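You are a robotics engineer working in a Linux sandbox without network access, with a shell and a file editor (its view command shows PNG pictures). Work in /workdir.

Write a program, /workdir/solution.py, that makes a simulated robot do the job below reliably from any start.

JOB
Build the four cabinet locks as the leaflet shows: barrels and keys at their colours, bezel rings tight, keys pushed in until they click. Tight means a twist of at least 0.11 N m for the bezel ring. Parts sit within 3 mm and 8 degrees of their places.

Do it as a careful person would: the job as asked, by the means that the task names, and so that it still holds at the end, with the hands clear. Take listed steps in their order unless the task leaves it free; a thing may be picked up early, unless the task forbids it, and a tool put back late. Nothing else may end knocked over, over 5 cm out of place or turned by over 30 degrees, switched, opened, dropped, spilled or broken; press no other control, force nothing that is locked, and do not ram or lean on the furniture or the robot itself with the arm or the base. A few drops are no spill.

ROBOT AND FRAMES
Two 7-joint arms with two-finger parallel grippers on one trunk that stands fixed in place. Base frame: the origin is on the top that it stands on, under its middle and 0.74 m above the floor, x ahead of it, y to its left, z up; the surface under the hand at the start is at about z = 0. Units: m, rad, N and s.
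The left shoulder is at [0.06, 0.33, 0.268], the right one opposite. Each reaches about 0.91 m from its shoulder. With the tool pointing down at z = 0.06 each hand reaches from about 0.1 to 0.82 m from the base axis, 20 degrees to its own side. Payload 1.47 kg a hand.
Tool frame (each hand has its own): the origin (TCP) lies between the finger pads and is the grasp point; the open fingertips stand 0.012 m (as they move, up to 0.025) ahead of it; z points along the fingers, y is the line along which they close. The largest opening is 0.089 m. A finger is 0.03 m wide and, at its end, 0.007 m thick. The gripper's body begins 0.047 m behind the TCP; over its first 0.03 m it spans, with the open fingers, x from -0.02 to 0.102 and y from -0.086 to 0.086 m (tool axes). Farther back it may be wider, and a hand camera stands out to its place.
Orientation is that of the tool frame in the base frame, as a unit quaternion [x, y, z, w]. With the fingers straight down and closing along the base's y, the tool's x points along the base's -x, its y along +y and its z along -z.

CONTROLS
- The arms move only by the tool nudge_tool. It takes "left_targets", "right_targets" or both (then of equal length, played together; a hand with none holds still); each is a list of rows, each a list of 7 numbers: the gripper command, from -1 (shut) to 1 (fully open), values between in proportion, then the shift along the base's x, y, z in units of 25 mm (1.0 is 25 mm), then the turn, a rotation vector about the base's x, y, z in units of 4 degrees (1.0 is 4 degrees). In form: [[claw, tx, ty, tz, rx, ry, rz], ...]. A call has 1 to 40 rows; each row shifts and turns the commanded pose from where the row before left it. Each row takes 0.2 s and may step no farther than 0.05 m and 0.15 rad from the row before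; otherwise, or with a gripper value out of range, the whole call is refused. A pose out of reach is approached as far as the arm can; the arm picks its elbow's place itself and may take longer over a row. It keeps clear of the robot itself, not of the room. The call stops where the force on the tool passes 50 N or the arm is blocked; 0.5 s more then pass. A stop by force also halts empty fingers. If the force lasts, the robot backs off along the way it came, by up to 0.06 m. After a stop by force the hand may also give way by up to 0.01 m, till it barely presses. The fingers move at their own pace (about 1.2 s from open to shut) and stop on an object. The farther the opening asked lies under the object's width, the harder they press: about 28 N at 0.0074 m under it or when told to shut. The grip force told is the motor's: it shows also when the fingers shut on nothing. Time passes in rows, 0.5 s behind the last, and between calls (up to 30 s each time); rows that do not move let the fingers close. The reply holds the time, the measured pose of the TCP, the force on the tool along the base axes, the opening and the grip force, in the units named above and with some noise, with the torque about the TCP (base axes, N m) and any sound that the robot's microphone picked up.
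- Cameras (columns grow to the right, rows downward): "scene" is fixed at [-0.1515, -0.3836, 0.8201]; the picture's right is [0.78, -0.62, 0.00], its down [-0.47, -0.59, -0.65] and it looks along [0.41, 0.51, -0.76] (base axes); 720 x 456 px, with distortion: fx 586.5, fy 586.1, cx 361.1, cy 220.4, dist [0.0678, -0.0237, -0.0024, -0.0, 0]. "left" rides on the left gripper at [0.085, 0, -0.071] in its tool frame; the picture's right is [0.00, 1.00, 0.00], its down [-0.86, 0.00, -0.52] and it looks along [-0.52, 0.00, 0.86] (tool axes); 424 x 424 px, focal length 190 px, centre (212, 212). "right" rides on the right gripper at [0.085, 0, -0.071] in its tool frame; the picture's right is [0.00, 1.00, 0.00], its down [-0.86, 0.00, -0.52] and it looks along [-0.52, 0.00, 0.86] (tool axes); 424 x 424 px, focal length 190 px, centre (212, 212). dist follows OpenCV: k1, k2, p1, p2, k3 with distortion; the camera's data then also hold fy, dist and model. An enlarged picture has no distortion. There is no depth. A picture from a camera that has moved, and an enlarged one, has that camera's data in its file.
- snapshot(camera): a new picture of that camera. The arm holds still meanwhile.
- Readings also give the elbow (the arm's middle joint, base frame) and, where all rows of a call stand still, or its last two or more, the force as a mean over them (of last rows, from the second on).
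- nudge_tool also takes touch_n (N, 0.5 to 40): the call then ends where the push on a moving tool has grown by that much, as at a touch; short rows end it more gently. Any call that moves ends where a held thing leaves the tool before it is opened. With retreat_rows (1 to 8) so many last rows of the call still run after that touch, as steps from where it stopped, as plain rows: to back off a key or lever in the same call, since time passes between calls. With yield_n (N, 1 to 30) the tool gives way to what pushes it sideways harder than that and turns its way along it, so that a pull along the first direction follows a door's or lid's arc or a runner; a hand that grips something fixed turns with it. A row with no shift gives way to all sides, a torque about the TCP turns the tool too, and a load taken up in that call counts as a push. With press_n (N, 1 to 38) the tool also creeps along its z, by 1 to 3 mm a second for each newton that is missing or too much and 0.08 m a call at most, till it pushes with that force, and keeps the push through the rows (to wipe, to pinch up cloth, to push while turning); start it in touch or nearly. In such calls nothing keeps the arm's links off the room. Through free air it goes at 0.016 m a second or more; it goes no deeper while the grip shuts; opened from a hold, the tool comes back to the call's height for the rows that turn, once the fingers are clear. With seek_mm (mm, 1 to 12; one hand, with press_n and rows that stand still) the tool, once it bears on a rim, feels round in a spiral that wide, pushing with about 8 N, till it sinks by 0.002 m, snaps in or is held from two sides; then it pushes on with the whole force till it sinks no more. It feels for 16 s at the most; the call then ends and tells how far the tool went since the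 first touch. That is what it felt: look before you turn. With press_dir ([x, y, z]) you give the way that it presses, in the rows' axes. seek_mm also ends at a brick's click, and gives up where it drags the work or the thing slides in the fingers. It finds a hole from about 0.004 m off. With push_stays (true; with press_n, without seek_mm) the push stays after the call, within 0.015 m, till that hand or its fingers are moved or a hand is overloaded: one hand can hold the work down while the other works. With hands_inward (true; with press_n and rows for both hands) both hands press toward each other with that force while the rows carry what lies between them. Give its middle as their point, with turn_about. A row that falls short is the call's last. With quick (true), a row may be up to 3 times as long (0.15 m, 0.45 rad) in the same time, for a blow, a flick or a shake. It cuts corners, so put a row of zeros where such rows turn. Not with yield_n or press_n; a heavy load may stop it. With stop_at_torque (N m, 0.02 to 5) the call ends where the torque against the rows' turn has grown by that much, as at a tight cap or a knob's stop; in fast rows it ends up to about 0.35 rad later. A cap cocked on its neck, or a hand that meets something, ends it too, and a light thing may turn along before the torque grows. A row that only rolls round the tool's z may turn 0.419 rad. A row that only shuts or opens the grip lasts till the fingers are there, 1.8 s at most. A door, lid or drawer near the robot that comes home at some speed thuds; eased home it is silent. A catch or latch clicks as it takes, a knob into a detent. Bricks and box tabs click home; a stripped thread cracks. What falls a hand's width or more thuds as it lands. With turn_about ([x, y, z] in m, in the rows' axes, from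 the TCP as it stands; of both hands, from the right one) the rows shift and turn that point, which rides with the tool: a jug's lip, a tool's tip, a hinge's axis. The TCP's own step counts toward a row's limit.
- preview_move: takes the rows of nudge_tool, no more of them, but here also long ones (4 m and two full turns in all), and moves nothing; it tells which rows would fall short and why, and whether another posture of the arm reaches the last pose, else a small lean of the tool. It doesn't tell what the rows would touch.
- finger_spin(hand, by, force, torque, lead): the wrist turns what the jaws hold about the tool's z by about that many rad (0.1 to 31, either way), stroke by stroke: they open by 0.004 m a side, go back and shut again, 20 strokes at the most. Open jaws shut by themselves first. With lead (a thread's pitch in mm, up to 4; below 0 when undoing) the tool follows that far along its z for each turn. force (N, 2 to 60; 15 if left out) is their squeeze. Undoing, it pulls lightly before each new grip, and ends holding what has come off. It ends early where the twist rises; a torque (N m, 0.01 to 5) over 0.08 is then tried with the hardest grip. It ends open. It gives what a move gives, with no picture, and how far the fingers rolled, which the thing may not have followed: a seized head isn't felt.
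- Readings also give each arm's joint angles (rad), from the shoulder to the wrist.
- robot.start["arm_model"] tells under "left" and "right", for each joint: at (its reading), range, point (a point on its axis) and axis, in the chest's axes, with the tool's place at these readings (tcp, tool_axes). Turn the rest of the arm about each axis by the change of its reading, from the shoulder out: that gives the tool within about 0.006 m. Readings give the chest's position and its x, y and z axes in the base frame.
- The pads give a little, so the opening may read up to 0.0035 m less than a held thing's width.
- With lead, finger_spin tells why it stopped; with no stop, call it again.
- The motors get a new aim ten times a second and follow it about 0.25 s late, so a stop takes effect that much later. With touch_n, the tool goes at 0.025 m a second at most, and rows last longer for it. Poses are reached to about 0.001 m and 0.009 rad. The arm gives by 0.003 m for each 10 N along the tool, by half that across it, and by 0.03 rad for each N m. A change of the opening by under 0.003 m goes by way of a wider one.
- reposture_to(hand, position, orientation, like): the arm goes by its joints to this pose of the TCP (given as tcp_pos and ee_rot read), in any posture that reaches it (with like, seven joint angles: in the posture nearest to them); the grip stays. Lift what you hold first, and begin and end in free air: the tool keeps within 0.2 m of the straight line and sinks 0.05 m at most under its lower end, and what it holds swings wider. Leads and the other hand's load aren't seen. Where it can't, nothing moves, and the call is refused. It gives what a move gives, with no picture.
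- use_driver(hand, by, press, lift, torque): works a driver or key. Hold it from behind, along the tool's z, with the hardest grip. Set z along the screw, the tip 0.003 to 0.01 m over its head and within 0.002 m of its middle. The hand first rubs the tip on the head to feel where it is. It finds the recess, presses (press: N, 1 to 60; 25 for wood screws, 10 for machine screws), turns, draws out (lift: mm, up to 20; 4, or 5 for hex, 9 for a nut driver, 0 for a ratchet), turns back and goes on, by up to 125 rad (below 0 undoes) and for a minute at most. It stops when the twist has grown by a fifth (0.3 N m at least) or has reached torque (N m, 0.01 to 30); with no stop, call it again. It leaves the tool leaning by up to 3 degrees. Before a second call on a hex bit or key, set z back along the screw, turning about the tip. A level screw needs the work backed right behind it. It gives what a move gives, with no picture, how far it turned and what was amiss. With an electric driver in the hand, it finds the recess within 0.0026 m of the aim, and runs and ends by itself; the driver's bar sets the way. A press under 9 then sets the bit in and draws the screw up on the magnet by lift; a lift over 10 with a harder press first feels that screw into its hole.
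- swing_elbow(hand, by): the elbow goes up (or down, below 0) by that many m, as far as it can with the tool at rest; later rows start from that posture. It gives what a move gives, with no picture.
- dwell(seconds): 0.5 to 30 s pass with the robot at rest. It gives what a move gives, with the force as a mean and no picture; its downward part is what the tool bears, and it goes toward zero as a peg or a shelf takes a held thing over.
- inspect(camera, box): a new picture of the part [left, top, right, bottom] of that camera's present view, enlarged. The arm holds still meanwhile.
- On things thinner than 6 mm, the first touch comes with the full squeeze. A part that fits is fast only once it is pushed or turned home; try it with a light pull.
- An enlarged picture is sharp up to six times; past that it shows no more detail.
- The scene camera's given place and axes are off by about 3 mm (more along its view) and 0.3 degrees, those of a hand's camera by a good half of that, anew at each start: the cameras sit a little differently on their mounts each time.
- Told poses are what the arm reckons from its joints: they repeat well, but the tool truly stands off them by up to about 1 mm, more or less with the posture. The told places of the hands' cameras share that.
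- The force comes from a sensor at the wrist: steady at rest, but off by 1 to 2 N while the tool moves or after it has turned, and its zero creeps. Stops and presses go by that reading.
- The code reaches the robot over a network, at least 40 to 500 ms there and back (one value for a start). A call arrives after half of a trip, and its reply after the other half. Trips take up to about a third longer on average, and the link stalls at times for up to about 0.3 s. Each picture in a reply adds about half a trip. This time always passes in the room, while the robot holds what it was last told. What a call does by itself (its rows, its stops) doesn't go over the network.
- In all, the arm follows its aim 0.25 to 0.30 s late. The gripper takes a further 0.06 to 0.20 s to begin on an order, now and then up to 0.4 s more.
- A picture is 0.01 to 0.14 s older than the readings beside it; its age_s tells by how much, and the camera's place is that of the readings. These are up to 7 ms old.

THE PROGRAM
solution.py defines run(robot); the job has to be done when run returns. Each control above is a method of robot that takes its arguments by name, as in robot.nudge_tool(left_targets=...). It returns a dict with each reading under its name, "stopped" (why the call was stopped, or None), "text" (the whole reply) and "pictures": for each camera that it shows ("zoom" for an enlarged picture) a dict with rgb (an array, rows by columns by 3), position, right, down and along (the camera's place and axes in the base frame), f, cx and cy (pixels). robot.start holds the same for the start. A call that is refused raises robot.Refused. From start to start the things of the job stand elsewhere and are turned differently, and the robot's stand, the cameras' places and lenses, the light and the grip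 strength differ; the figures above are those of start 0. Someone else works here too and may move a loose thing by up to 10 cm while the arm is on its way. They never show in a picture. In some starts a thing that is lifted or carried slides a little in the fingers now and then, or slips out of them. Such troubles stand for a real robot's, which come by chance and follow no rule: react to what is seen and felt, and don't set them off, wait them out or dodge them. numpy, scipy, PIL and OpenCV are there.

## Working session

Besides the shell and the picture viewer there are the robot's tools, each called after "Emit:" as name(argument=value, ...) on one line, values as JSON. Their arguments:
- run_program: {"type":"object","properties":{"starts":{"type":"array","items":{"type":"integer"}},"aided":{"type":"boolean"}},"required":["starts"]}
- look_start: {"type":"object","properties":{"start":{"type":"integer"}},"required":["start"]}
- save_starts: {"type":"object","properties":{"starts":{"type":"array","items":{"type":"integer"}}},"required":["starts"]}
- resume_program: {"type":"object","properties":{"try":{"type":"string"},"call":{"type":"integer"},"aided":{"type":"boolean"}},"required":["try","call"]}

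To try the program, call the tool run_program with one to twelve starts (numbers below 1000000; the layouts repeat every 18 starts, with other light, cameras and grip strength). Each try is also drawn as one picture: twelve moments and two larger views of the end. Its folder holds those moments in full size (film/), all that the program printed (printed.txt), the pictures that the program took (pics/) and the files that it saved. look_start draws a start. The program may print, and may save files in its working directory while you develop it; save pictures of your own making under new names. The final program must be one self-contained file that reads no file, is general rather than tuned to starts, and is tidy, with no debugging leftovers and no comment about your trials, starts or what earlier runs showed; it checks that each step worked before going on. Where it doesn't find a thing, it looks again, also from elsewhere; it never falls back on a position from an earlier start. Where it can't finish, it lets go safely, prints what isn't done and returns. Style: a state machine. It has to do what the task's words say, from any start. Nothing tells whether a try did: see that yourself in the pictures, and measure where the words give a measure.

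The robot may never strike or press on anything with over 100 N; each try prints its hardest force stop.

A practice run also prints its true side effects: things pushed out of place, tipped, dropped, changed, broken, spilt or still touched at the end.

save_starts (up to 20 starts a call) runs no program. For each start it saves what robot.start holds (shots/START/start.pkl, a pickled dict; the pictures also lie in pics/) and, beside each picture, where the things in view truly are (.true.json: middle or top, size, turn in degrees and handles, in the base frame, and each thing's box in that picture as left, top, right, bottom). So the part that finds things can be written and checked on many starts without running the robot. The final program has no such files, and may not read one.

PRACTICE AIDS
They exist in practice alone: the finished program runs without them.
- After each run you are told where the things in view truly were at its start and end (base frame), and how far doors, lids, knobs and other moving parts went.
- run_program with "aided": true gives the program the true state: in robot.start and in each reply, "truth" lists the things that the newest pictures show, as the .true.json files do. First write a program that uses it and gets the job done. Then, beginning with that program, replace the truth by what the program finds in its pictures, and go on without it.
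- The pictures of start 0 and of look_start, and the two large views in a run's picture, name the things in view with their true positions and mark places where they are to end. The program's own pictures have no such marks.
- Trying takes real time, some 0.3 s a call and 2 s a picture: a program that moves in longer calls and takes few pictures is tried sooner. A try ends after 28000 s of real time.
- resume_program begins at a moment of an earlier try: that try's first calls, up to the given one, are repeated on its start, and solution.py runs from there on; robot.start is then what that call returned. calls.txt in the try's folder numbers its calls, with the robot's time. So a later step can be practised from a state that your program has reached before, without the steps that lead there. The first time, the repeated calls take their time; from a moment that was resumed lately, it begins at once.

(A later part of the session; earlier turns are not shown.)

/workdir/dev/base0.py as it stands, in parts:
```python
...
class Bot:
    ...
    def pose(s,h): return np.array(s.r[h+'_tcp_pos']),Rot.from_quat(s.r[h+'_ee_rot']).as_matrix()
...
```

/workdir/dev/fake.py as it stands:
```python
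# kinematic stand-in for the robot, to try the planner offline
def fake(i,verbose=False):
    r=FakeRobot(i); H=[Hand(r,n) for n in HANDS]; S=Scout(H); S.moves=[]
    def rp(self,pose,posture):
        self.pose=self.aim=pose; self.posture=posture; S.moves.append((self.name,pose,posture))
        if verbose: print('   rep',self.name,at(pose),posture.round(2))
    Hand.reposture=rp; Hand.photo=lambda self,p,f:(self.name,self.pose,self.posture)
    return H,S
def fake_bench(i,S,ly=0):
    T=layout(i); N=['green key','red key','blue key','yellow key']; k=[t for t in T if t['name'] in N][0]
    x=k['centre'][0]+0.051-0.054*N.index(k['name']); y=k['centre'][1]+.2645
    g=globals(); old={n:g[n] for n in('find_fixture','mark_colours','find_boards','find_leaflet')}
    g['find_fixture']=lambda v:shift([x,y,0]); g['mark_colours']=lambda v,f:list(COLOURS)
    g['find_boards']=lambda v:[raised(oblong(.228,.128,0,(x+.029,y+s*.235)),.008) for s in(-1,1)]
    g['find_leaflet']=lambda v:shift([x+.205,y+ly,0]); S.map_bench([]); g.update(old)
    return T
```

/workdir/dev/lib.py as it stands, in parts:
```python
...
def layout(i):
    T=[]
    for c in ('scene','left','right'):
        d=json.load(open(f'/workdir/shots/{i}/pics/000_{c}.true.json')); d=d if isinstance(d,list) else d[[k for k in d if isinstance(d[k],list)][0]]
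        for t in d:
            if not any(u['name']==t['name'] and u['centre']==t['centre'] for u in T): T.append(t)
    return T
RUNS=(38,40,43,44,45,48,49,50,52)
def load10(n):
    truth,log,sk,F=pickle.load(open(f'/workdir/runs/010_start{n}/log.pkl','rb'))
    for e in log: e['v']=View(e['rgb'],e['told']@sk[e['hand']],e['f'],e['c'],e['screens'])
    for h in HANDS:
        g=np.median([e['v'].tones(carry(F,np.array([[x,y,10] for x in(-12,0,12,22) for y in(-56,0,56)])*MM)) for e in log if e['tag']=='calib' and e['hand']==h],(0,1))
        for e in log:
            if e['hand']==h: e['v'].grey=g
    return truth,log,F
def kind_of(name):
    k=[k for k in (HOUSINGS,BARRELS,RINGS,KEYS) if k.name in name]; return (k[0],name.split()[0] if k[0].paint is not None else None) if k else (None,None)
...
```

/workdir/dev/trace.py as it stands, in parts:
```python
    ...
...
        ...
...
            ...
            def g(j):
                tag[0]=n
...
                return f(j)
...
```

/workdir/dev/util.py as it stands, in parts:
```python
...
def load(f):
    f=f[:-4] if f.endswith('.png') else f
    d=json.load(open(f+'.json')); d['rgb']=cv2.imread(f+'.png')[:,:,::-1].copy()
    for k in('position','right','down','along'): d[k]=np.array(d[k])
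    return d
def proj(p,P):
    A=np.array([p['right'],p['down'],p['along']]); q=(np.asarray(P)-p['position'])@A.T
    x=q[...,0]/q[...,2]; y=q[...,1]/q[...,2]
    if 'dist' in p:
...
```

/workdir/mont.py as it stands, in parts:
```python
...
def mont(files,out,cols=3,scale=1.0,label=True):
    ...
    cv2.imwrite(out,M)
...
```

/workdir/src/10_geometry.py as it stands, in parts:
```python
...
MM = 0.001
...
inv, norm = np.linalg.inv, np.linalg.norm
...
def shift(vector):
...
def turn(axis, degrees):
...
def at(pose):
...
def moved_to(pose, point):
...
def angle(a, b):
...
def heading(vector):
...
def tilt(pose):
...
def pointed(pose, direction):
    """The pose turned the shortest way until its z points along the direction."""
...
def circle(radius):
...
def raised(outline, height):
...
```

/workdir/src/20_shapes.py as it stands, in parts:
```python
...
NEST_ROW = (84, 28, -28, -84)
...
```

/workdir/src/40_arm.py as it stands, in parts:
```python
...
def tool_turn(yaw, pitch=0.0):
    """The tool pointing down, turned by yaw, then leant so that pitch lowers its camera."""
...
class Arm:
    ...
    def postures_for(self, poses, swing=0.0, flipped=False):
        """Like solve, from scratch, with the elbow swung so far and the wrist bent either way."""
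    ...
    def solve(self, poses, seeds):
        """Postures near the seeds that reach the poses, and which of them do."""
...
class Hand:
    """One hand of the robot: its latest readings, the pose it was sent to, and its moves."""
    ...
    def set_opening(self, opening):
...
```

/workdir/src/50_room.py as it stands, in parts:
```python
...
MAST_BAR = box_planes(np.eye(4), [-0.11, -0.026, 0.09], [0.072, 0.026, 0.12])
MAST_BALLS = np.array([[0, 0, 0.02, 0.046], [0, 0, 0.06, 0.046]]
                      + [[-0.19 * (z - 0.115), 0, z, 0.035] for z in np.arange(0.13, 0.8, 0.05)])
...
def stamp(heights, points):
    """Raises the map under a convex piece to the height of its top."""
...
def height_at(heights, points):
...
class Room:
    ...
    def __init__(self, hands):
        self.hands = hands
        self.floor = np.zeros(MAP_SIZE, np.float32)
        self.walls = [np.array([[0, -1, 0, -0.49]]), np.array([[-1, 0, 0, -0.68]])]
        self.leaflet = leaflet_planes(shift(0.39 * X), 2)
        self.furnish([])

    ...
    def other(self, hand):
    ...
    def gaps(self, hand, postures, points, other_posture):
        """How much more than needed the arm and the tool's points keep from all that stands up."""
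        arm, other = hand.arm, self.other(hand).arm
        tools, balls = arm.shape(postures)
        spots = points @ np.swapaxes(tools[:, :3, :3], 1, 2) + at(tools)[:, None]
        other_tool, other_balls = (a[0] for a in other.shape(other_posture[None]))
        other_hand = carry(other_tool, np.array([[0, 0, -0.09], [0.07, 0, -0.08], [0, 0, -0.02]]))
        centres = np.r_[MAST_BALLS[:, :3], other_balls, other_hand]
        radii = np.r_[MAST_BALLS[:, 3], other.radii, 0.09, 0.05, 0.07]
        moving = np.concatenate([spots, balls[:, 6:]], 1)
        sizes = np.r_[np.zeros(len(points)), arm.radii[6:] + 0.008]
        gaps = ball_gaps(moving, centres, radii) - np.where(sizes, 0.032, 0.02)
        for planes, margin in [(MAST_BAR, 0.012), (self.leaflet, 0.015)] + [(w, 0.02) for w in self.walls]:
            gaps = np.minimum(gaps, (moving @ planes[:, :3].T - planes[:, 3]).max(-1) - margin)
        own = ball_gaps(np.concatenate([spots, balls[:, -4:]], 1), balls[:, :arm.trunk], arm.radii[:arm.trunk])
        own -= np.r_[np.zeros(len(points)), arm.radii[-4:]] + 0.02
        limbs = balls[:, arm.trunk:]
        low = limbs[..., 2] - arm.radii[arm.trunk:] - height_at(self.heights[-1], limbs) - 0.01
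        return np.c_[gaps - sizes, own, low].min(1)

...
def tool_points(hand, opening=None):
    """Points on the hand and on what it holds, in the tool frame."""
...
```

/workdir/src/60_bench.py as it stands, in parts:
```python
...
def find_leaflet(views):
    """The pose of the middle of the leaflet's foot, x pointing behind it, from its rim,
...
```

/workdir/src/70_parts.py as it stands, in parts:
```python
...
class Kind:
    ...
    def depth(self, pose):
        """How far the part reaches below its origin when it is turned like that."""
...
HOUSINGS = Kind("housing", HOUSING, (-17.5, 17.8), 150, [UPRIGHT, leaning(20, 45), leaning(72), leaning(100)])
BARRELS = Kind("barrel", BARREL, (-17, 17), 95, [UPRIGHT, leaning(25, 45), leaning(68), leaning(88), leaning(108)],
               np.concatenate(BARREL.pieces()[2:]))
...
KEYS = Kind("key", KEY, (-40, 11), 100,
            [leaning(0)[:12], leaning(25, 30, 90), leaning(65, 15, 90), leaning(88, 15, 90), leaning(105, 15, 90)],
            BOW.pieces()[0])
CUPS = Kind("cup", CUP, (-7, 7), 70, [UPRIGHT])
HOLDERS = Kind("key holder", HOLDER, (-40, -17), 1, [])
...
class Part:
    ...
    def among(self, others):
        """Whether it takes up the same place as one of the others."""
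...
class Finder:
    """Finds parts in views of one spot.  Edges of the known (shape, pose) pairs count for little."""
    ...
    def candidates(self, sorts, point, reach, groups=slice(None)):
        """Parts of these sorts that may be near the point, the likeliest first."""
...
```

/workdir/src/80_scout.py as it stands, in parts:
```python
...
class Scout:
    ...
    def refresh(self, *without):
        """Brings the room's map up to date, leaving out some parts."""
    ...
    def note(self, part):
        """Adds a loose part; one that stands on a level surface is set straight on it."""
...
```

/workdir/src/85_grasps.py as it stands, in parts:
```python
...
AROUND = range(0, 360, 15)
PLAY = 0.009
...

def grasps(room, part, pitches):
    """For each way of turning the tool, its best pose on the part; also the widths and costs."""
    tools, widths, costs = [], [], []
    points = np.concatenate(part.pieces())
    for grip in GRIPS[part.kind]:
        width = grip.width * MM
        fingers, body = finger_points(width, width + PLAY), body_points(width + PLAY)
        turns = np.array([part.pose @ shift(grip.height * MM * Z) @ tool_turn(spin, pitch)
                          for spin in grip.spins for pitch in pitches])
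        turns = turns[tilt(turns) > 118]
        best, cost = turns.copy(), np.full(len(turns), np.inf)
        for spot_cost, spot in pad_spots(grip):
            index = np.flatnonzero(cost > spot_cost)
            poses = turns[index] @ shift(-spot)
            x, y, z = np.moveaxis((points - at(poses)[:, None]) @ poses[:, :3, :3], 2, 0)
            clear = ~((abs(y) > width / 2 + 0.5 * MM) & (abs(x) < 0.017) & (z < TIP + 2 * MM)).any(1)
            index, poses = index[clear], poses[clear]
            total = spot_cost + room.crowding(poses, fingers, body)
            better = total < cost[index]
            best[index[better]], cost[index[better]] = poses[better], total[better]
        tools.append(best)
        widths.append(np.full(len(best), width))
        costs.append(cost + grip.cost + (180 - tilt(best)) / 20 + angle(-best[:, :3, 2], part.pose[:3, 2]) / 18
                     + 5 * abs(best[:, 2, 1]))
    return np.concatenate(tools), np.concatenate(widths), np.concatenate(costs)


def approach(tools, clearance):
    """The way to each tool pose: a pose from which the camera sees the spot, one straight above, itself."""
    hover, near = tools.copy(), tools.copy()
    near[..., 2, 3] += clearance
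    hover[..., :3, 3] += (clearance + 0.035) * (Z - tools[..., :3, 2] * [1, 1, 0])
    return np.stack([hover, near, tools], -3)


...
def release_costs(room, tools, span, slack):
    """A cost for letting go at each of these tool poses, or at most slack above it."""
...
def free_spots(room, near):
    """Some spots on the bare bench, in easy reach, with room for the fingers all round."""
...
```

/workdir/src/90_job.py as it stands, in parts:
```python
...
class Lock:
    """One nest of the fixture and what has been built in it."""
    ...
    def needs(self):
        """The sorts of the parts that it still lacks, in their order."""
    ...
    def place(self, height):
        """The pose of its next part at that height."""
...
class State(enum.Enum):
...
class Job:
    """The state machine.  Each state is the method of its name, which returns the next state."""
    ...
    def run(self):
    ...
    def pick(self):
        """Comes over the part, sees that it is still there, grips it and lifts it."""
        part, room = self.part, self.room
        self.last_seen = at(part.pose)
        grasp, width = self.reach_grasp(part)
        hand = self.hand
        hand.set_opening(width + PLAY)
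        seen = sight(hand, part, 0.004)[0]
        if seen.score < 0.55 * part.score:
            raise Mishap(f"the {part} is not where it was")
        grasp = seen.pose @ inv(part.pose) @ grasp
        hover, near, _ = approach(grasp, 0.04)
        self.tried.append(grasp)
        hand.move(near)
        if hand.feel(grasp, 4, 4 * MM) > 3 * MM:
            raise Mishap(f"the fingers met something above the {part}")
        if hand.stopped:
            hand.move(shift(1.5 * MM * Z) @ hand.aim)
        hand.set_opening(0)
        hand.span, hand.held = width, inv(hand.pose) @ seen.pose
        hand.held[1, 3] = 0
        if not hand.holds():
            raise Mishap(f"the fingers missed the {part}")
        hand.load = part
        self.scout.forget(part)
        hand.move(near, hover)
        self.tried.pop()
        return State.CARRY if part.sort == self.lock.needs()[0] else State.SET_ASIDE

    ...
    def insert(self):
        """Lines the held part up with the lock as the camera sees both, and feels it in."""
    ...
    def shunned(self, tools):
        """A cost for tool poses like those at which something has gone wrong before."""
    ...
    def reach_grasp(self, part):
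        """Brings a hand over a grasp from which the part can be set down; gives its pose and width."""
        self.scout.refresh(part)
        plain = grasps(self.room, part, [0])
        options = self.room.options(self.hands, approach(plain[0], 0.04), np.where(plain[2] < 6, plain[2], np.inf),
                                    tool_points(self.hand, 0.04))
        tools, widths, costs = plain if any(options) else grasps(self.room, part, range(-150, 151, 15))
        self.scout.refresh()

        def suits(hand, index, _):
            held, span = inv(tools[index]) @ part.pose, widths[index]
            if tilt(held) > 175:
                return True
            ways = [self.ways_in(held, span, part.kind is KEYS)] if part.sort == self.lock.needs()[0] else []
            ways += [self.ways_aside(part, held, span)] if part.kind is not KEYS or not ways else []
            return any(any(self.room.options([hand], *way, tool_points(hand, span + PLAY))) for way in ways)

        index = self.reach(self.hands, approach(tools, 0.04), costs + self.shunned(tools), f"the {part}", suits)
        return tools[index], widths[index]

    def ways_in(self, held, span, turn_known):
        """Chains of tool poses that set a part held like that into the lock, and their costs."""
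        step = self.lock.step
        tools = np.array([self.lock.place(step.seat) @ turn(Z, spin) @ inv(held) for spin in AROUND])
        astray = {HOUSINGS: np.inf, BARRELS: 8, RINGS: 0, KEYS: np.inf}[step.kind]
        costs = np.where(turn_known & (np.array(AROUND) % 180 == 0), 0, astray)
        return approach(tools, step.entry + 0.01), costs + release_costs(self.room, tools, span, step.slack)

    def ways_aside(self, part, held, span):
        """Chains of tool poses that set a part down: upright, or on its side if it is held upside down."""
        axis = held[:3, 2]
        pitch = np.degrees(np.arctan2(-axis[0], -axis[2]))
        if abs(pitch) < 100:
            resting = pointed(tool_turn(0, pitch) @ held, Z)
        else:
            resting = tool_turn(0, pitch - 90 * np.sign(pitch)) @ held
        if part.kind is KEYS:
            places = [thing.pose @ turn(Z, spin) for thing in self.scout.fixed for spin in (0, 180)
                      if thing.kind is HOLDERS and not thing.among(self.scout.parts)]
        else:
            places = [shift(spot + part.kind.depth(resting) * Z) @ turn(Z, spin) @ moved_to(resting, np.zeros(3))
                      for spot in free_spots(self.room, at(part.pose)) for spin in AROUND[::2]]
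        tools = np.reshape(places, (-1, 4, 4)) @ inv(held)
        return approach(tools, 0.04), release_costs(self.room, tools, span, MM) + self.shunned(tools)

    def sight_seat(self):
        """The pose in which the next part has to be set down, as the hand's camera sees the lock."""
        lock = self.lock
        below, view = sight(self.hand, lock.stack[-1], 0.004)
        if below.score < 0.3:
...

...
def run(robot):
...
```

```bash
            raise Mishap(f"the {lock.colour} lock does not look as it was left")
        seat = lock.place(lock.step.seat)
        if lock.step.kind is KEYS:
            barrel = moved_to(seat, np.r_[at(below.pose)[:2], lock.stack[-2].pose[2, 3]])
            return levelled(fit_spin(view, SLOT, barrel, 0.8)[1]) @ shift(lock.step.seat * Z)
        return moved_to(seat, np.r_[at(below.pose)[:2], lock.step.seat])

    def come_over(self, part, height, width):
        """Brings a hand straight over a part of the lock, to grip it with the tips at that height on it.

        Gives the part as seen from there, the view, and the chain of tool poses.
        """
        def chain(point, yaw):
            return approach(shift(point + (height + TIP) * Z) @ tool_turn(yaw), 0.03)

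        chains = np.array([chain(at(part.pose), yaw) for yaw in AROUND])
        index = self.reach(self.hands, chains, np.zeros(len(chains)), f"the {part}",
                           lambda hand, index, posture: abs(posture[6]) < 1.2)
        self.hand.set_opening(width + PLAY)
        seen, view = sight(self.hand, part, 0.003)
        if seen.score < 0.45 or norm(at(seen.pose) - at(part.pose)) > 0.004:
            raise Mishap(f"the {part} does not sit in its place")
        return seen, view, chain(at(seen.pose), AROUND[index])

    def release(self, hover):
        """Lets go of the held part and backs off, first straight up."""
        hand = self.hand
        if hand.load:
            hand.load, self.last_seen = None, at(hand.pose @ hand.held)
        hand.set_opening(hand.width + PLAY)
        hand.move(shift(0.025 * Z) @ hand.aim, hover)


# Where a part is tried in turn if it does not go in: x and y in mm, and its turn in degrees.
CROSS = [(0, 0, 0), (1.3, 0, 0), (-1.3, 0, 0), (0, 1.3, 0), (0, -1.3, 0)]
PROBES = {HOUSINGS: CROSS[:1] + [(0, 0, spin) for spin in (6, -6, 12, -12)] + CROSS[1:],
          BARRELS: CROSS, RINGS: CROSS,
          KEYS: [(x, y, 0) for y in (0, 1.3, -1.3) for x in (0, 2.5, -2.5)]}


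def run(robot):
    Job(robot).run()
EOF
cat > dev/trace.py <<'EOF'


# ---- development tracing (not part of the final program)
import pickle as _pk, time as _tm, traceback as _tb, resource as _rs
def run(robot):
    t0=_tm.time(); out=open('trace.txt','w'); meta=[]; tag=['']; clock=[0.0]
    def L(*a): print(f'{_tm.time()-t0:5.0f} {clock[0]:5.0f}',*a,file=out,flush=True)
    globals()['L']=L
    mm=lambda v:(np.asarray(v)*1000).round(1).tolist()
    P=lambda p:f'{mm(at(p))} tilt {tilt(p):.1f} yaw {heading(p[:3,0]):.1f}'
    last={}; ncall=[0]
    class Proxy:
        Refused=robot.Refused; start=robot.start
        def __getattr__(s,n):
            def f(**k):
                ncall[0]+=1
                try: r=getattr(robot,n)(**k)
                except robot.Refused as e: L('  REFUSED',n,str(e)[:200]); raise
                last['r']=r; clock[0]=r.get('time_s',clock[0]); t=r.get('text','')
                if r.get('stopped') or 'heard' in t: L('  !',ncall[0],n,r.get('stopped'),t[t.find('heard'):][:60].split('\n')[0] if 'heard' in t else '')
                if n=='finger_spin': L('  spin',' | '.join(x for x in t.split('\n') if not x.startswith(('left_','right_','chest','time'))),r[k['hand']+'_joint angles'][6],r[k['hand']+'_tcp_pos'])
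                return r
            return f
    def wrap(owner,name,after):
        f=owner[name] if isinstance(owner,dict) else getattr(owner,name)
        def g(*a,**k):
            r=f(*a,**k); after(r,*a,**k); return r
        owner.__setitem__(name,g) if isinstance(owner,dict) else setattr(owner,name,g)
    def ph(v,h,point,field):
        meta.append(dict(n=ncall[0],tag=tag[0],hand=h.name,cam=v.camera,f=v.focal,c=v.centre,screens=v.screens,grey=h.grey,pose=h.pose,aim=h.aim,point=point,held=h.held,load=h.load and str(h.load),truth=last['r'].get('truth'),jpg=cv2.imencode('.png',v.rgb)[1] if tag[0]!='survey' or field<.1 else cv2.imencode('.jpg',v.rgb,[1,98])[1]))
        _pk.dump(meta.pop(),pics); pics.flush()
    pics=open('views.pkl','wb'); G=globals()
    wrap(Hand,'photo',ph)
    wrap(Hand,'feel',lambda r,h,t,f,*a:L(f'  feel #{ncall[0]} left {r*1000:.1f} off',mm(at(h.pose)-at(t))[:2],'F',h.force.round(1).tolist(),'w',mm(h.width)))
    wrap(Hand,'move',lambda r,h,*t:norm(at(h.pose)-at(h.aim))>.0012 and L('  landed off',mm(at(h.pose)-at(h.aim))))
    wrap(Hand,'set_opening',lambda r,h,o:o==0 and L('  shut',mm(h.width),'F',h.force.round(1).tolist()))
    wrap(Hand,'reposture',lambda r,h,p,q:abs(h.posture-q).max()>.4 and L('  posture off',q.round(2),h.posture.round(2)))
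    wrap(Scout,'note',lambda r,s,p:L(f'  note #{ncall[0]}',p,P(p.pose),f'{p.score:.2f}'))
    wrap(Scout,'examine',lambda r,s,p:L(f'  examined #{ncall[0]}',mm(p)))
    wrap(Scout,'calibrate',lambda r,s,e:L('  fixture',P(s.fixture),s.colours))
    wrap(G,'sight',lambda r,h,p,reach:L(f'  sight #{ncall[0]}',p,mm(at(r[0].pose)-at(p.pose)),f'{r[0].score:.2f}'))
    wrap(G,'fit_spin',lambda r,v,s,p,pl:L(f'  fit_spin {r[0]:.2f} yaw {half_turn(heading(r[1][:3,0])):.1f}'))
    wrap(Job,'reach_grasp',lambda r,j,p:L('  grasp',j.hand.name,P(r[0]),'held',P(inv(r[0])@p.pose),'q',j.hand.posture.round(2).tolist()))
    wrap(Job,'after',lambda r,j,t:L('MISHAP',t))
    wrap(Finder,'refine',lambda r,f,k,c,p:tag[0]=='check' and L(f'  check #{ncall[0]}',r,P(inv(p)@r.pose),f'{r.score:.2f}'))
    ml=G['measure_load']
    def ml2(h):
        b=h.held; r=ml(h); L(f'  load #{ncall[0]}',mm(at(h.held)-at(b)),f'swing {angle(b[:3,2],h.held[:3,2]):.1f}',r); return r
    G['measure_load']=ml2
    for st in State:
        n=st.name.lower()
        if n=='done': continue
        def mk(n,f):
            def g(j):
                tag[0]=n
                if n!='choose': L(n.upper(),f'#{ncall[0]}',j.lock and j.lock.colour,j.part)
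                return f(j)
            return g
        setattr(Job,n,mk(n,getattr(Job,n)))
    job=Job(Proxy())
    if 'EXPERIMENT' in G: G['EXPERIMENT'](job,L)
    try:
        job.run()
        tag[0]='end'; job.scout.close_look(at(job.scout.fixture),(),[job.hands[0]],180,0.3,0.3)
    except Exception:
        L(_tb.format_exc()); print('CRASH')
    L('END mishaps',job.mishaps,'cpu',round(_tm.process_time()),'MB',_rs.getrusage(0).ru_maxrss//1024,[l.done for l in job.locks])
EOF
cat > mk.sh <<'EOF'
#!/bin/sh
# mk.sh [extra dev files]: builds solution.py
cd /workdir && cat src/*.py "$@" > solution.py && python -c "import ast;ast.parse(open('solution.py').read())"
EOF
chmod +x mk.sh; sed -i "s#src/\[0-8\]\*.py#src/*.py#; s/for k in ORDER if/for k in (HOUSINGS,BARRELS,RINGS,KEYS) if/" dev/lib.py; echo "ORDER=(HOUSINGS,BARRELS,RINGS,KEYS)" >> dev/lib.py; ./mk.sh dev/trace.py; wc solution.py
```

```text
 1927 11554 97389 solution.py
```

```bash
cd /workdir && cat > dev/dry.py <<'EOF'
exec(open('/workdir/dev/lib.py').read()); exec(open('/workdir/dev/fake.py').read())
def glide(self,t,*a,**k):
    q,ok=self.arm.solve(t[None],self.posture[None]); assert ok[0] or True
    self.pose=self.aim=t; self.posture=q[0]; self.stopped=None
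Hand.glide=glide
def so(self,o): self.opening=o; self.width=o or self.width-PLAY
Hand.set_opening=so; Hand.screw=lambda *a,**k:True
def feel(self,t,*a): glide(self,t); return 0
Hand.feel=feel
sight=lambda h,p,r:(Part(*p.sort,p.pose,1),None)
def measure_load(h):
    s=angle(h.held[:3,2],at(h.mount)-at(h.held)); k=h.load.kind
    return k is KEYS or (k is HOUSINGS and 25<s<70) or (k is BARRELS and s<70)
fit_spin=lambda v,s,p,pl:(1,p)
def check(self):
    l=self.lock; l.stack.append(Part(l.step.built,l.needs()[0][1],l.place(l.step.end))); self.scout.fixed.append(l.stack[-1]); self.scout.refresh(); return State.CHOOSE
Job.check=check
rel=Job.release
def release(self,h):
    self.dropped=self.hand.load and Part(*self.hand.load.sort,shift(.003*Z)@self.hand.pose@self.hand.held,1); rel(self,h)
Job.release=release
rg=Job.reach_grasp
def reach_grasp(self,p):
    t0=time.time(); g,w=rg(self,p); h=inv(g)@p.pose
    if tilt(h)<179 or abs(h[0,3])>.001 or time.time()-t0>2: print('   ',p,(at(p.pose)*1000).round(),f'tilt {tilt(p.pose):.0f}',self.hand.name,f'tooltilt {180-tilt(g):.0f} pitch {np.degrees(np.arctan2(-h[0,2],-h[2,2])):.0f}',(at(h)*1000).round(1),w,f'{time.time()-t0:.1f}s')
    return g,w
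Job.reach_grasp=reach_grasp
af=Job.after
def after(self,t): print('    MISHAP',t); return af(self,t)
Job.after=after
WAY={}
for i in [int(a) for a in sys.argv[1:]]:
    H,S=fake(i); J=Job(H[0].robot); J.hands,J.scout,J.room,J.hand=H,S,S.room,H[0]
    for h in H: h.set_opening(.03)
    T=fake_bench(i,S); print(i); t0=time.time()
    n=[r for r in RUNS if r%18==i]; log=load10(n[0])[1] if n else []
    for t in T:
        k,c=kind_of(t['name'])
        if not k: continue
        po=shift(np.array(t['centre'])+[0,0,.015*(k is KEYS)])@turn(Z,t['yaw']+90*(k is KEYS))
        if t['tilt']>5:
            V=[e['v'] for e in log if e['tag']==t['name'] and norm(e['point']-t['centre'])<.01]
            if V: po=Finder(V,S.room.floor).candidates([(k,c)],at(po),.02)[0].pose
            else:
                a=raised(circle(.014),0); d=-(a*height_at(S.room.floor,at(po)+a)[:,None]).sum(0); po=shift(at(po))@turn(Z,heading(d))@turn(Y,t['tilt'])
        S.note(Part(k,c,po,1))
    S.fixed+=[Part(CUPS,None,S.fixture@shift([x,-.205,.015])) for x in(-.051,.003,.057,.111)]; S.refresh()
    def survey():
        J.locks=[Lock(c,S.fixture@shift(y*MM*Y)) for c,y in zip(S.colours,NEST_ROW)]; return State.CHOOSE
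    J.survey=survey
    def ex(p):
        if getattr(J,'dropped',None): print('    aside',J.dropped,(at(J.dropped.pose)*1000).round()); S.note(J.dropped); J.dropped=None
    S.examine=ex; S.hunt=lambda *a:False; S.overviews=lambda s:[]
    J.run(); print('  ',[l.done for l in J.locks],len(S.moves),'moves',f'{time.time()-t0:.0f}s')
EOF
export OMP_NUM_THREADS=1 OPENBLAS_NUM_THREADS=1; (python dev/dry.py 0 1 2 3 4 5 6 7 8 > /tmp/o1 2>&1 & python dev/dry.py 9 10 11 12 13 14 15 16 17 > /tmp/o2 2>&1; wait; cat /tmp/o1 /tmp/o2)
```

```text
0
    housing [ 98. 161.  17.] tilt 0 left tooltilt 15 pitch 15 [ 4.1  0.  30.5] 0.021 0.6s
    aside blue barrel [370. -20.  17.]
    bezel ring [216. 306.  15.] tilt 0 left tooltilt 15 pitch 15 [ 1.2  0.  24.3] 0.0286 0.6s
   [4, 4, 4, 4] 44 moves 7s
1
    bezel ring [233. 332.   7.] tilt 0 left tooltilt 15 pitch 15 [ 1.2  0.  24.3] 0.0286 0.6s
   [4, 4, 4, 4] 40 moves 6s
2
    housing [327.   1.  14.] tilt 100 left tooltilt 5 pitch 105 [21.5 -0.  12.9] 0.021 0.6s
    aside housing [330.   0.  14.]
    housing [330.   0.  14.] tilt 90 left tooltilt 15 pitch -75 [-21.5  -0.   22.6] 0.021 0.7s
    aside housing [330. 160.  17.]
    green key [ 195. -216.   48.] tilt 0 left tooltilt 15 pitch 15 [ 1.8  0.  17.8] 0.006200000000000001 0.2s
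   [4, 4, 4, 4] 48 moves 8s
3
   [4, 4, 4, 4] 42 moves 5s
4
    aside housing [170.  60.  17.]
    MISHAP no hand can reach the green barrel
    aside yellow barrel [296.  26.  45.]
    aside yellow barrel [230.   0.  17.]
Not done: the green lock lacks its barrel, bezel ring, key (the barrel was not found).
   [4, 4, 1, 4] 38 moves 7s
5
    aside blue barrel [370. -80.  17.]
    housing [107. 195.  17.] tilt 0 right tooltilt 15 pitch 15 [ 4.1  0.  30.5] 0.021 0.6s
    bezel ring [250. 241.  15.] tilt 0 left tooltilt 15 pitch 15 [ 1.2 -0.  24.3] 0.0286 0.7s
    MISHAP no hand can reach the bezel ring
    aside bezel ring [296. -23.  48.]
    MISHAP no hand can reach the bezel ring
Not done: the blue lock lacks its bezel ring, key (the bezel ring was not found).
   [4, 4, 4, 2] 39 moves 7s
6
    housing [ 98. 204.  17.] tilt 0 left tooltilt 30 pitch 30 [14.   0.  28.9] 0.021 0.6s
    aside blue barrel [ 310. -200.   17.]
   [4, 4, 4, 4] 43 moves 6s
7
    housing [ 76. -71.  17.] tilt 0 left tooltilt 15 pitch 15 [ 4.1  0.  30.5] 0.021 0.6s
    yellow barrel [ 245. -330.   25.] tilt 0 left tooltilt 0 pitch -0 [ 6.   0.  29.7] 0.014400000000000001 0.2s
    bezel ring [209. 199.  11.] tilt 19 right tooltilt 4 pitch -15 [-1.2 -0.  22.8] 0.0286 0.7s
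    green key [ 245. -366.   48.] tilt 0 right tooltilt 15 pitch 15 [ 1.8  0.  17.8] 0.006200000000000001 0.3s
   [4, 4, 4, 4] 39 moves 7s
8
    yellow barrel [98. 46. 17.] tilt 0 right tooltilt 15 pitch 15 [ 3.8  0.  29.2] 0.014400000000000001 0.6s
    bezel ring [226. 237.  15.] tilt 0 left tooltilt 15 pitch 15 [ 1.2  0.  24.3] 0.0286 0.7s
    bezel ring [254. 296.  15.] tilt 0 left tooltilt 15 pitch 15 [ 1.2  0.  24.3] 0.0286 0.7s
    bezel ring [139. 388.   7.] tilt 0 left tooltilt 30 pitch 30 [12.3 -0.  20.9] 0.0286 0.6s
    green key [ 195. -216.   48.] tilt 0 left tooltilt 15 pitch 15 [ 1.8  0.  17.8] 0.006200000000000001 0.2s
   [4, 4, 4, 4] 43 moves 8s
9
    housing [262.  89.  16.] tilt 73 right tooltilt 43 pitch 30 [-2.   0.  32.4] 0.021 0.7s
    aside housing [230. -60.  17.]
    MISHAP no hand can reach the housing
    aside housing [296. -79.  27.]
    MISHAP no hand can reach the housing
    bezel ring [157. 225.   7.] tilt 0 right tooltilt 15 pitch 15 [ 1.2  0.  24.3] 0.0286 0.7s
Not done: the blue lock lacks its housing, barrel, bezel ring, key (the housing was not found).
   [4, 4, 4, 0] 38 moves 8s
10
    housing [125. 244.  17.] tilt 0 left tooltilt 30 pitch 30 [14.  -0.  28.9] 0.021 0.6s
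    MISHAP no hand can reach the green barrel
    aside yellow barrel [296. -23.  45.]
    aside yellow barrel [230. -60.  17.]
    bezel ring [180. 255.   7.] tilt 0 right tooltilt 15 pitch 15 [ 1.2  0.  24.3] 0.0286 0.7s
Not done: the green lock lacks its barrel, bezel ring, key (the barrel was not found).
   [4, 4, 1, 4] 36 moves 7s
11
    bezel ring [235. 295.  15.] tilt 0 left tooltilt 15 pitch 15 [ 1.2  0.  24.3] 0.0286 0.6s
   [4, 4, 4, 4] 42 moves 6s
12
    MISHAP no hand can reach the housing
    aside housing [296.  26.  27.]
    MISHAP no hand can reach the housing
    housing [ 77. 217.  17.] tilt 0 left tooltilt 30 pitch 30 [14.  -0.  28.9] 0.021 0.6s
Not done: the blue lock lacks its housing, barrel, bezel ring, key (the housing was not found).
   [4, 4, 4, 0] 31 moves 7s
13
    aside blue barrel [230. -20.  17.]
    bezel ring [ 61. 215.   7.] tilt 0 left tooltilt 30 pitch 30 [12.2  0.  20.9] 0.0286 0.6s
   [4, 4, 4, 4] 43 moves 6s
14
    blue barrel [ 175. -239.   17.] tilt 0 left tooltilt 15 pitch 15 [ 3.8  0.  29.2] 0.014400000000000001 0.6s
    bezel ring [164. 231.   7.] tilt 0 right tooltilt 15 pitch 15 [ 1.2  0.  24.3] 0.0286 0.6s
    bezel ring [267. 284.   7.] tilt 0 left tooltilt 15 pitch 15 [ 1.2  0.  24.3] 0.0286 0.7s
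    green key [ 245. -366.   48.] tilt 0 right tooltilt 15 pitch 15 [ 1.8  0.  17.8] 0.006200000000000001 0.3s
   [4, 4, 4, 4] 45 moves 7s
15
    housing [ 21. 224.  17.] tilt 0 left tooltilt 30 pitch 30 [14.   0.  28.9] 0.021 0.6s
    yellow barrel [  83. -217.   17.] tilt 0 right tooltilt 30 pitch 30 [ 7.3 -0.  27.7] 0.014400000000000001 0.6s
    green key [ 195. -266.   48.] tilt 0 right tooltilt 15 pitch 15 [ 1.8  0.  17.8] 0.006200000000000001 0.2s
   [4, 4, 4, 4] 42 moves 6s
16
    housing [222. 241.  26.] tilt 0 right tooltilt 15 pitch -15 [-4.1  0.  30.5] 0.021 0.7s
    aside blue barrel [ 230. -100.   17.]
    bezel ring [121. 193.   7.] tilt 0 right tooltilt 15 pitch 15 [ 1.2  0.  24.3] 0.0286 0.6s
   [4, 4, 4, 4] 45 moves 7s
17
    bezel ring [123. 261.   7.] tilt 0 left tooltilt 30 pitch 30 [12.3  0.  20.9] 0.0286 0.6s
   [4, 4, 4, 4] 40 moves 6s
```

```bash
cd /workdir && cat > /tmp/a.py <<'EOF'
exec(open('/workdir/dev/lib.py').read())
for i in range(18): print(i,[t for t in layout(i) if 'leaf' in t['name']], {t['name'] for t in layout(i) if not kind_of(t['name'])[0]})
for n in RUNS:
    truth,log,F=load10(n); L=find_leaflet([e['v'] for e in log if e['tag']=='survey']); print(n%18,at(L),heading(L[:3,0]))
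from util import *
ims=[]
for i,P in((4,(.466,-.231,0)),(5,(.559,.158,0)),(9,(.538,.144,0)),(10,(.559,-.254,0)),(12,(.078,.015,0)),(12,(.078,.015,0))):
    c='scene' if len(ims)<5 else 'right'
    p=load(f'shots/{i}/pics/000_{c}'); u=proj(p,np.array(P)); ims.append(cv2.resize(cv2.getRectSubPix(p['rgb'][:,:,::-1].copy(),(160,160),tuple(u.tolist())),(400,400),interpolation=cv2.INTER_CUBIC))
mont(ims,'/tmp/m.png',3)
EOF
python /tmp/a.py
```

```text
0 [] set()
1 [] set()
2 [] set()
3 [] set()
4 [] set()
5 [] set()
6 [] set()
7 [] set()
8 [] set()
9 [] set()
10 [] set()
11 [] set()
12 [] set()
13 [] set()
14 [] set()
15 [] set()
16 [] set()
17 [] set()
2 [0.4658 0.1376 0.    ] -0.225
4 [ 0.495  -0.0904  0.    ] 7.55
7 [ 0.4965 -0.1096  0.    ] -3.5499999999999994
8 [0.4705 0.1084 0.    ] -2.1
9 [ 0.4825 -0.208   0.    ] 11.25
12 [ 0.51   -0.0012  0.    ] -0.225
13 [0.5085 0.0312 0.    ] 0.0
14 [ 0.5175 -0.0576  0.    ] -5.8
16 [ 0.4865 -0.1424  0.    ] 0.37500000000000006
```

View /tmp/m.png

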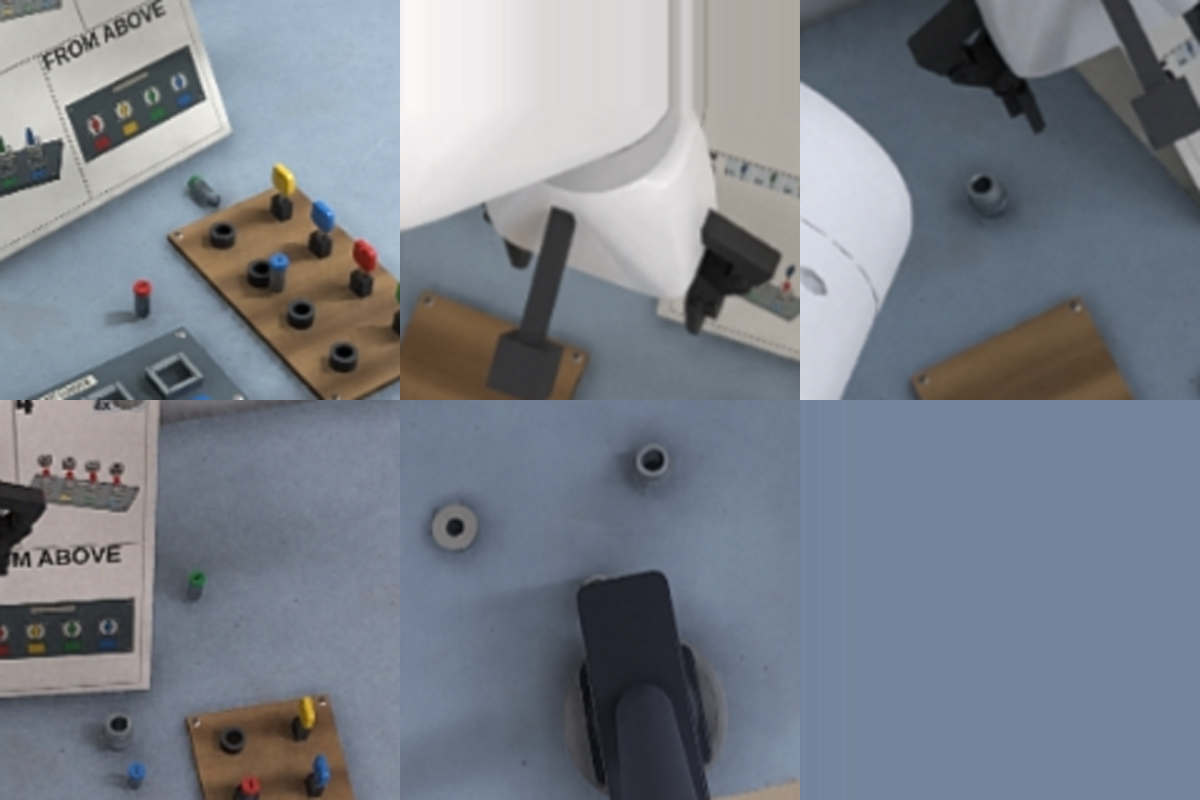

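```bash
cd /workdir && python - <<'EOF'
p='dev/fake.py'; s=open(p).read()
s=s.replace("g['find_leaflet']=lambda v:shift([x+.205,y+ly,0]);","""LF={2:(.466,.138,0),4:(.495,-.09,7.5),7:(.497,-.11,-3.5),8:(.47,.108,-2),9:(.4825,-.208,11),12:(.51,0,0),13:(.508,.031,0),14:(.517,-.058,-6),16:(.486,-.142,0),5:(.5,-.17,0),10:(.5,0,0)}.get(i,(x+.205,y,0))
    g['find_leaflet']=lambda v:shift([LF[0],LF[1],0])@turn(Z,LF[2]);""")
open(p,'w').write(s)
EOF
cat > /tmp/dbg.py <<'EOF'
src=open('/workdir/dev/dry.py').read().replace("    J.run();","    dbg(J,S);#")
def dbg(J,S):
    p=min(S.parts,key=lambda p:norm(at(p.pose)-({4:[.466,-.231,0],12:[.078,.015,0]}[i])))
    S.refresh(p); T,W,C=grasps(S.room,p,range(-150,151,15)); S.refresh()
    print(len(T),np.isfinite(C).sum(),p.pose[:3,2])
    ch=approach(T,.04); pts=tool_points(J.hand,.04); n=0
    for k in np.argsort(C)[:np.isfinite(C).sum()]:
        h=inv(T[k])@p.pose; r=[]
        for hand in J.hands:
          for fl in(0,1):
            q,ok=hand.arm.postures_for(ch[k],0,fl); r.append(np.where(ok,S.room.gaps(hand,q,pts,S.room.other(hand).rest)*1000,-99).round())
        b=max(r,key=min)
        if i==4 or min(b)>-12:
            n+=1
            if n<25: print(f'{C[k]:.1f} w{W[k]*1000:.0f} tt {180-tilt(T[k]):.0f} hd {heading(-T[k][:3,2]):.0f} pitch {np.degrees(np.arctan2(-h[0,2],-h[2,2])):.0f}',b)
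exec(src)
EOF
python /tmp/dbg.py 4 12
```

```text
4
224 45 [0.9968 0.0502 0.0616]
6.2 w14 tt 4 hd -177 pitch 90 [44. 20.  1.]
6.2 w14 tt 4 hd -177 pitch -90 [ 25.   1. -22.]
6.3 w14 tt 11 hd 3 pitch 75 [-99. -99. -99.]
6.3 w14 tt 11 hd 3 pitch -75 [-16. -25. -48.]
6.5 w14 tt 56 hd 3 pitch 30 [-99. -99. -99.]
6.6 w14 tt 41 hd 3 pitch 45 [-99. -99. -99.]
6.7 w14 tt 26 hd 3 pitch 60 [-99. -99. -99.]
6.7 w14 tt 26 hd 3 pitch -60 [-54. -47. -70.]
8.8 w14 tt 19 hd -177 pitch -105 [56. 16. -7.]
9.4 w14 tt 41 hd 3 pitch -45 [-72. -72. -93.]
10.8 w14 tt 34 hd -177 pitch -120 [71. 21. -2.]
12.4 w13 tt 4 hd -177 pitch 90 [60. 36. 22.]
12.4 w13 tt 4 hd -177 pitch -90 [41. 17. -6.]
12.8 w13 tt 41 hd 3 pitch 45 [-99. -99. -99.]
12.9 w13 tt 26 hd 3 pitch -60 [-42. -35. -58.]
12.9 w13 tt 26 hd 3 pitch 60 [-99. -99. -99.]
13.2 w14 tt 15 hd -100 pitch -90 [ 27.   2. -21.]
13.2 w14 tt 15 hd 106 pitch 90 [41. 18.  1.]
13.2 w14 tt 15 hd 106 pitch -90 [ 19.  -4. -27.]
13.2 w14 tt 58 hd -6 pitch 30 [-99. -99. -99.]
13.2 w14 tt 58 hd 12 pitch 30 [-99. -99. -99.]
13.2 w14 tt 15 hd -100 pitch 90 [47. 22.  4.]
13.4 w14 tt 44 hd -13 pitch 45 [-99. -99. -99.]
13.4 w14 tt 44 hd 18 pitch 45 [-54. -40. -63.]
12
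432 379 [-0.  0.  1.]
4.6 w21 tt 30 hd 15 pitch 30 [  3. -11.  -6.]
8.2 w28 tt 30 hd -0 pitch 30 [15. -7. -4.]
8.2 w28 tt 30 hd 15 pitch 30 [ 9. -3. -2.]
8.2 w28 tt 30 hd 30 pitch 30 [ 5. -8. -8.]
8.4 w28 tt 30 hd 45 pitch 30 [  6. -11. -11.]
9.1 w28 tt 30 hd -15 pitch 30 [  7. -11. -11.]
10.3 w28 tt 45 hd -15 pitch -45 [ 26.  -7. -10.]
10.4 w28 tt 45 hd 30 pitch -45 [ 21.  -2. -10.]
10.4 w28 tt 45 hd 45 pitch -45 [ 25.  -9. -10.]
10.4 w28 tt 45 hd -0 pitch -45 [27. -8. -8.]
11.0 w28 tt 45 hd 15 pitch -45 [21. -2. -8.]
12.2 w28 tt 60 hd 30 pitch -60 [25. -6. -6.]
13.5 w28 tt 60 hd -15 pitch -60 [ 32. -11. -11.]
13.8 w28 tt 60 hd -0 pitch -60 [41. -6. -4.]
14.1 w28 tt 45 hd -0 pitch 45 [27. -7. -6.]
14.1 w28 tt 45 hd 15 pitch 45 [21. -4. -4.]
15.9 w28 tt 45 hd 30 pitch 45 [ 11. -11. -11.]
17.1 w28 tt 60 hd 15 pitch -60 [34. -4.  2.]
```

```bash
cd /workdir && cat > dev/ed.py <<'EOF'
import glob
def edit(p,*pairs):
    p=glob.glob('/workdir/src/'+p+'*')[0] if p[0].isdigit() else '/workdir/'+p; s=open(p).read()
    for pr in pairs:
        if len(pr)==2:
            assert pr[0] in s,(p,pr[0]); s=s.replace(*pr)
        else:
            a=s.index(pr[0]); b=s.index(pr[1],a); s=s[:a]+pr[2]+s[b:]
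    open(p,'w').write(s)
EOF
python - <<'EOF'
import sys; sys.path.insert(0,'/workdir/dev'); from ed import edit
edit('50',("[[0, 0, 0.02, 0.046], [0, 0, 0.06, 0.046]]","[[0, 0, 0.02, 0.03], [0, 0, 0.06, 0.03]]"),
 ("(MAST_BAR, 0.012)","(MAST_BAR, 0.009)"),
 ("        self.walls = [np.array([[0, -1, 0, -0.49]])","        stamp(self.floor, raised(circle(0.046), 0.09))\n        self.walls = [np.array([[0, -1, 0, -0.49]])"))
edit('85',("def approach(tools, clearance):","def approach(tools, clearance=0.03):"),
 ("(clearance + 0.035)","(clearance + 0.04)"),
 ('''        costs.append(cost + grip.cost + (180 - tilt(best)) / 20 + angle(-best[:, :3, 2], part.pose[:3, 2]) / 18
                     + 5 * abs(best[:, 2, 1]))''','''        pitch = pitch_of(inv(best) @ part.pose)
        costs.append(cost + grip.cost + (180 - tilt(best)) / 20 + 5 * abs(best[:, 2, 1])
                     + abs(pitch) / 18 + 3 * (pitch > 50) + 4 * (abs(pitch) > 80))'''),
 ("def grasps(",'''def pitch_of(held):
    """How far the tool leans, camera down, when the part that it holds like that is upright."""
    return np.degrees(np.arctan2(-held[..., 0, 2], -held[..., 2, 2]))


def grasps('''))
edit('90',(", 0.04)\n        self.tried.append(grasp)",")\n        self.tried.append(grasp)"),("approach(plain[0], 0.04)","approach(plain[0])"),("approach(tools, 0.04)","approach(tools)"),("tool_turn(yaw), 0.03)","tool_turn(yaw))"),
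 ("step.entry + 0.01)","step.entry + 0.006)"),
 ('    def ways_aside','    def sight_seat','''    def ways_aside(self, part, held, span):
        """Chains of tool poses that set a part down, upright or else on its side, and their costs."""
        if part.kind is KEYS:
            places = [thing.pose @ turn(Z, spin) for thing in self.scout.fixed for spin in (0, 180)
                      if thing.kind is HOLDERS and not thing.among(self.scout.parts)]
        else:
            pitch = pitch_of(held)
            rests = pointed(tool_turn(0, pitch) @ held, Z), tool_turn(0, pitch - np.copysign(90, pitch)) @ held
            places = [shift(spot + part.kind.depth(rest) * Z) @ turn(Z, spin) @ moved_to(rest, np.zeros(3))
                      for spot in free_spots(self.room, at(part.pose)) for rest in rests for spin in AROUND[::2]]
        places = np.reshape(places, (-1, 4, 4))
        tools = places @ inv(held)
        return approach(tools), release_costs(self.room, tools, span, MM) + self.shunned(tools) + tilt(places) / 4

'''))
EOF
python /tmp/dbg.py 12 | head -12;export OMP_NUM_THREADS=1 OPENBLAS_NUM_THREADS=1; (python dev/dry.py 2 4 5  > /tmp/o1 2>&1 & python dev/dry.py 9 10 12 > /tmp/o2 2>&1; wait; cat /tmp/o1 /tmp/o2)
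```

```text
12
432 146 [-0.  0.  1.]
2.4 w21 tt 15 hd 15 pitch 15 [  0.  -6. -10.]
2.4 w21 tt 15 hd 30 pitch 15 [ -1.  -8. -11.]
3.4 w21 tt 15 hd 60 pitch 15 [ 2. -9. -7.]
4.6 w21 tt 30 hd 15 pitch 30 [ 8. -8.  1.]
4.6 w21 tt 30 hd 30 pitch 30 [ 6. -8. -1.]
4.7 w21 tt 30 hd 45 pitch 30 [11. -8.  2.]
5.7 w21 tt 45 hd 15 pitch -45 [21. -9.  1.]
6.0 w21 tt 45 hd 15 pitch 45 [20. -9.  6.]
6.1 w21 tt 45 hd -0 pitch -45 [ 32. -11.   1.]
6.2 w21 tt 45 hd 30 pitch -45 [22. -7.  1.]
Still running in the background as job /tmp/bash_jobs.1000/6485d2d827a4 (pid 16689).
```

```bash
kill -- -$(cat /tmp/bash_jobs.1000/6485d2d827a4/pid); head -20 /tmp/o1; head -24 /tmp/o2
```

```text
2
    housing [327.   1.  14.] tilt 100 left tooltilt 25 pitch -75 [ 1.4  0.  18.1] 0.028 0.8s
    aside housing [330.   0.  14.]
    housing [330.   0.  14.] tilt 90 left tooltilt 15 pitch -75 [-21.5   0.   22.6] 0.021 0.8s
    aside housing [330.   0.  14.]
    housing [330.   0.  14.] tilt 90 left tooltilt 15 pitch -75 [-21.5   0.   22.6] 0.021 0.7s
    aside housing [330.   0.  14.]
    housing [330.   0.  14.] tilt 90 left tooltilt 15 pitch -75 [-21.5   0.   22.6] 0.021 0.8s
    aside housing [330.   0.  14.]
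    housing [330.   0.  14.] tilt 90 left tooltilt 15 pitch -75 [-21.5   0.   22.6] 0.021 0.8s
    aside housing [330.   0.  14.]
    housing [330.   0.  14.] tilt 90 left tooltilt 15 pitch -75 [-21.5   0.   22.6] 0.021 0.7s
    aside housing [330.   0.  14.]
    housing [330.   0.  14.] tilt 90 left tooltilt 15 pitch -75 [-21.5   0.   22.6] 0.021 0.8s
    aside housing [330.   0.  14.]
    housing [330.   0.  14.] tilt 90 left tooltilt 15 pitch -75 [-21.5   0.   22.6] 0.021 0.7s
    aside housing [330.   0.  14.]
    housing [330.   0.  14.] tilt 90 left tooltilt 15 pitch -75 [-21.5   0.   22.6] 0.021 0.8s
    aside housing [330.   0.  14.]
    housing [330.   0.  14.] tilt 90 left tooltilt 15 pitch -75 [-21.5   0.   22.6] 0.021 0.8s
9
    housing [262.  89.  16.] tilt 73 right tooltilt 43 pitch 30 [-2.   0.  32.4] 0.021 0.9s
    aside housing [230. -60.  17.]
    bezel ring [157. 225.   7.] tilt 0 right tooltilt 15 pitch 15 [ 1.2  0.  24.3] 0.0286 0.8s
    bezel ring [264. 315.   7.] tilt 0 left tooltilt 15 pitch 15 [ 1.2 -0.  24.3] 0.0286 0.8s
   [4, 4, 4, 4] 49 moves 10s
10
    housing [125. 244.  17.] tilt 0 left tooltilt 30 pitch 30 [14.  -0.  28.9] 0.021 0.8s
    green barrel [ 559. -254.   17.] tilt 0 right tooltilt 15 pitch 15 [ 3.8  0.  29.2] 0.014400000000000001 0.7s
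    bezel ring [180. 255.   7.] tilt 0 right tooltilt 15 pitch 15 [ 1.2  0.  24.3] 0.0286 0.9s
   [4, 4, 4, 4] 45 moves 8s
12
    housing [78. 15. 17.] tilt 0 left tooltilt 30 pitch 30 [-0.7 -0.  15.7] 0.028 1.2s
    aside housing [230. -60.  17.]
    housing [ 77. 217.  17.] tilt 0 left tooltilt 30 pitch 30 [14.  -0.  28.9] 0.021 0.8s
    blue barrel [ 318. -153.    6.] tilt 89 right tooltilt 44 pitch 45 [-13.  -0.  20.] 0.0128 0.6s
    aside blue barrel [430. -40.   7.]
    blue barrel [430. -40.   7.] tilt 90 left tooltilt 15 pitch -75 [-4.2  0.  23.8] 0.014400000000000001 0.7s
    aside blue barrel [430.  20.   7.]
    blue barrel [430.  20.   7.] tilt 90 left tooltilt 15 pitch -75 [-4.2  0.  23.8] 0.014400000000000001 0.7s
    aside blue barrel [430.  20.   7.]
    blue barrel [430.  20.   7.] tilt 90 left tooltilt 15 pitch -75 [-4.2  0.  23.8] 0.014400000000000001 0.7s
    aside blue barrel [430.  20.   7.]
    blue barrel [430.  20.   7.] tilt 90 left tooltilt 15 pitch -75 [-4.2  0.  23.8] 0.014400000000000001 0.7s
```

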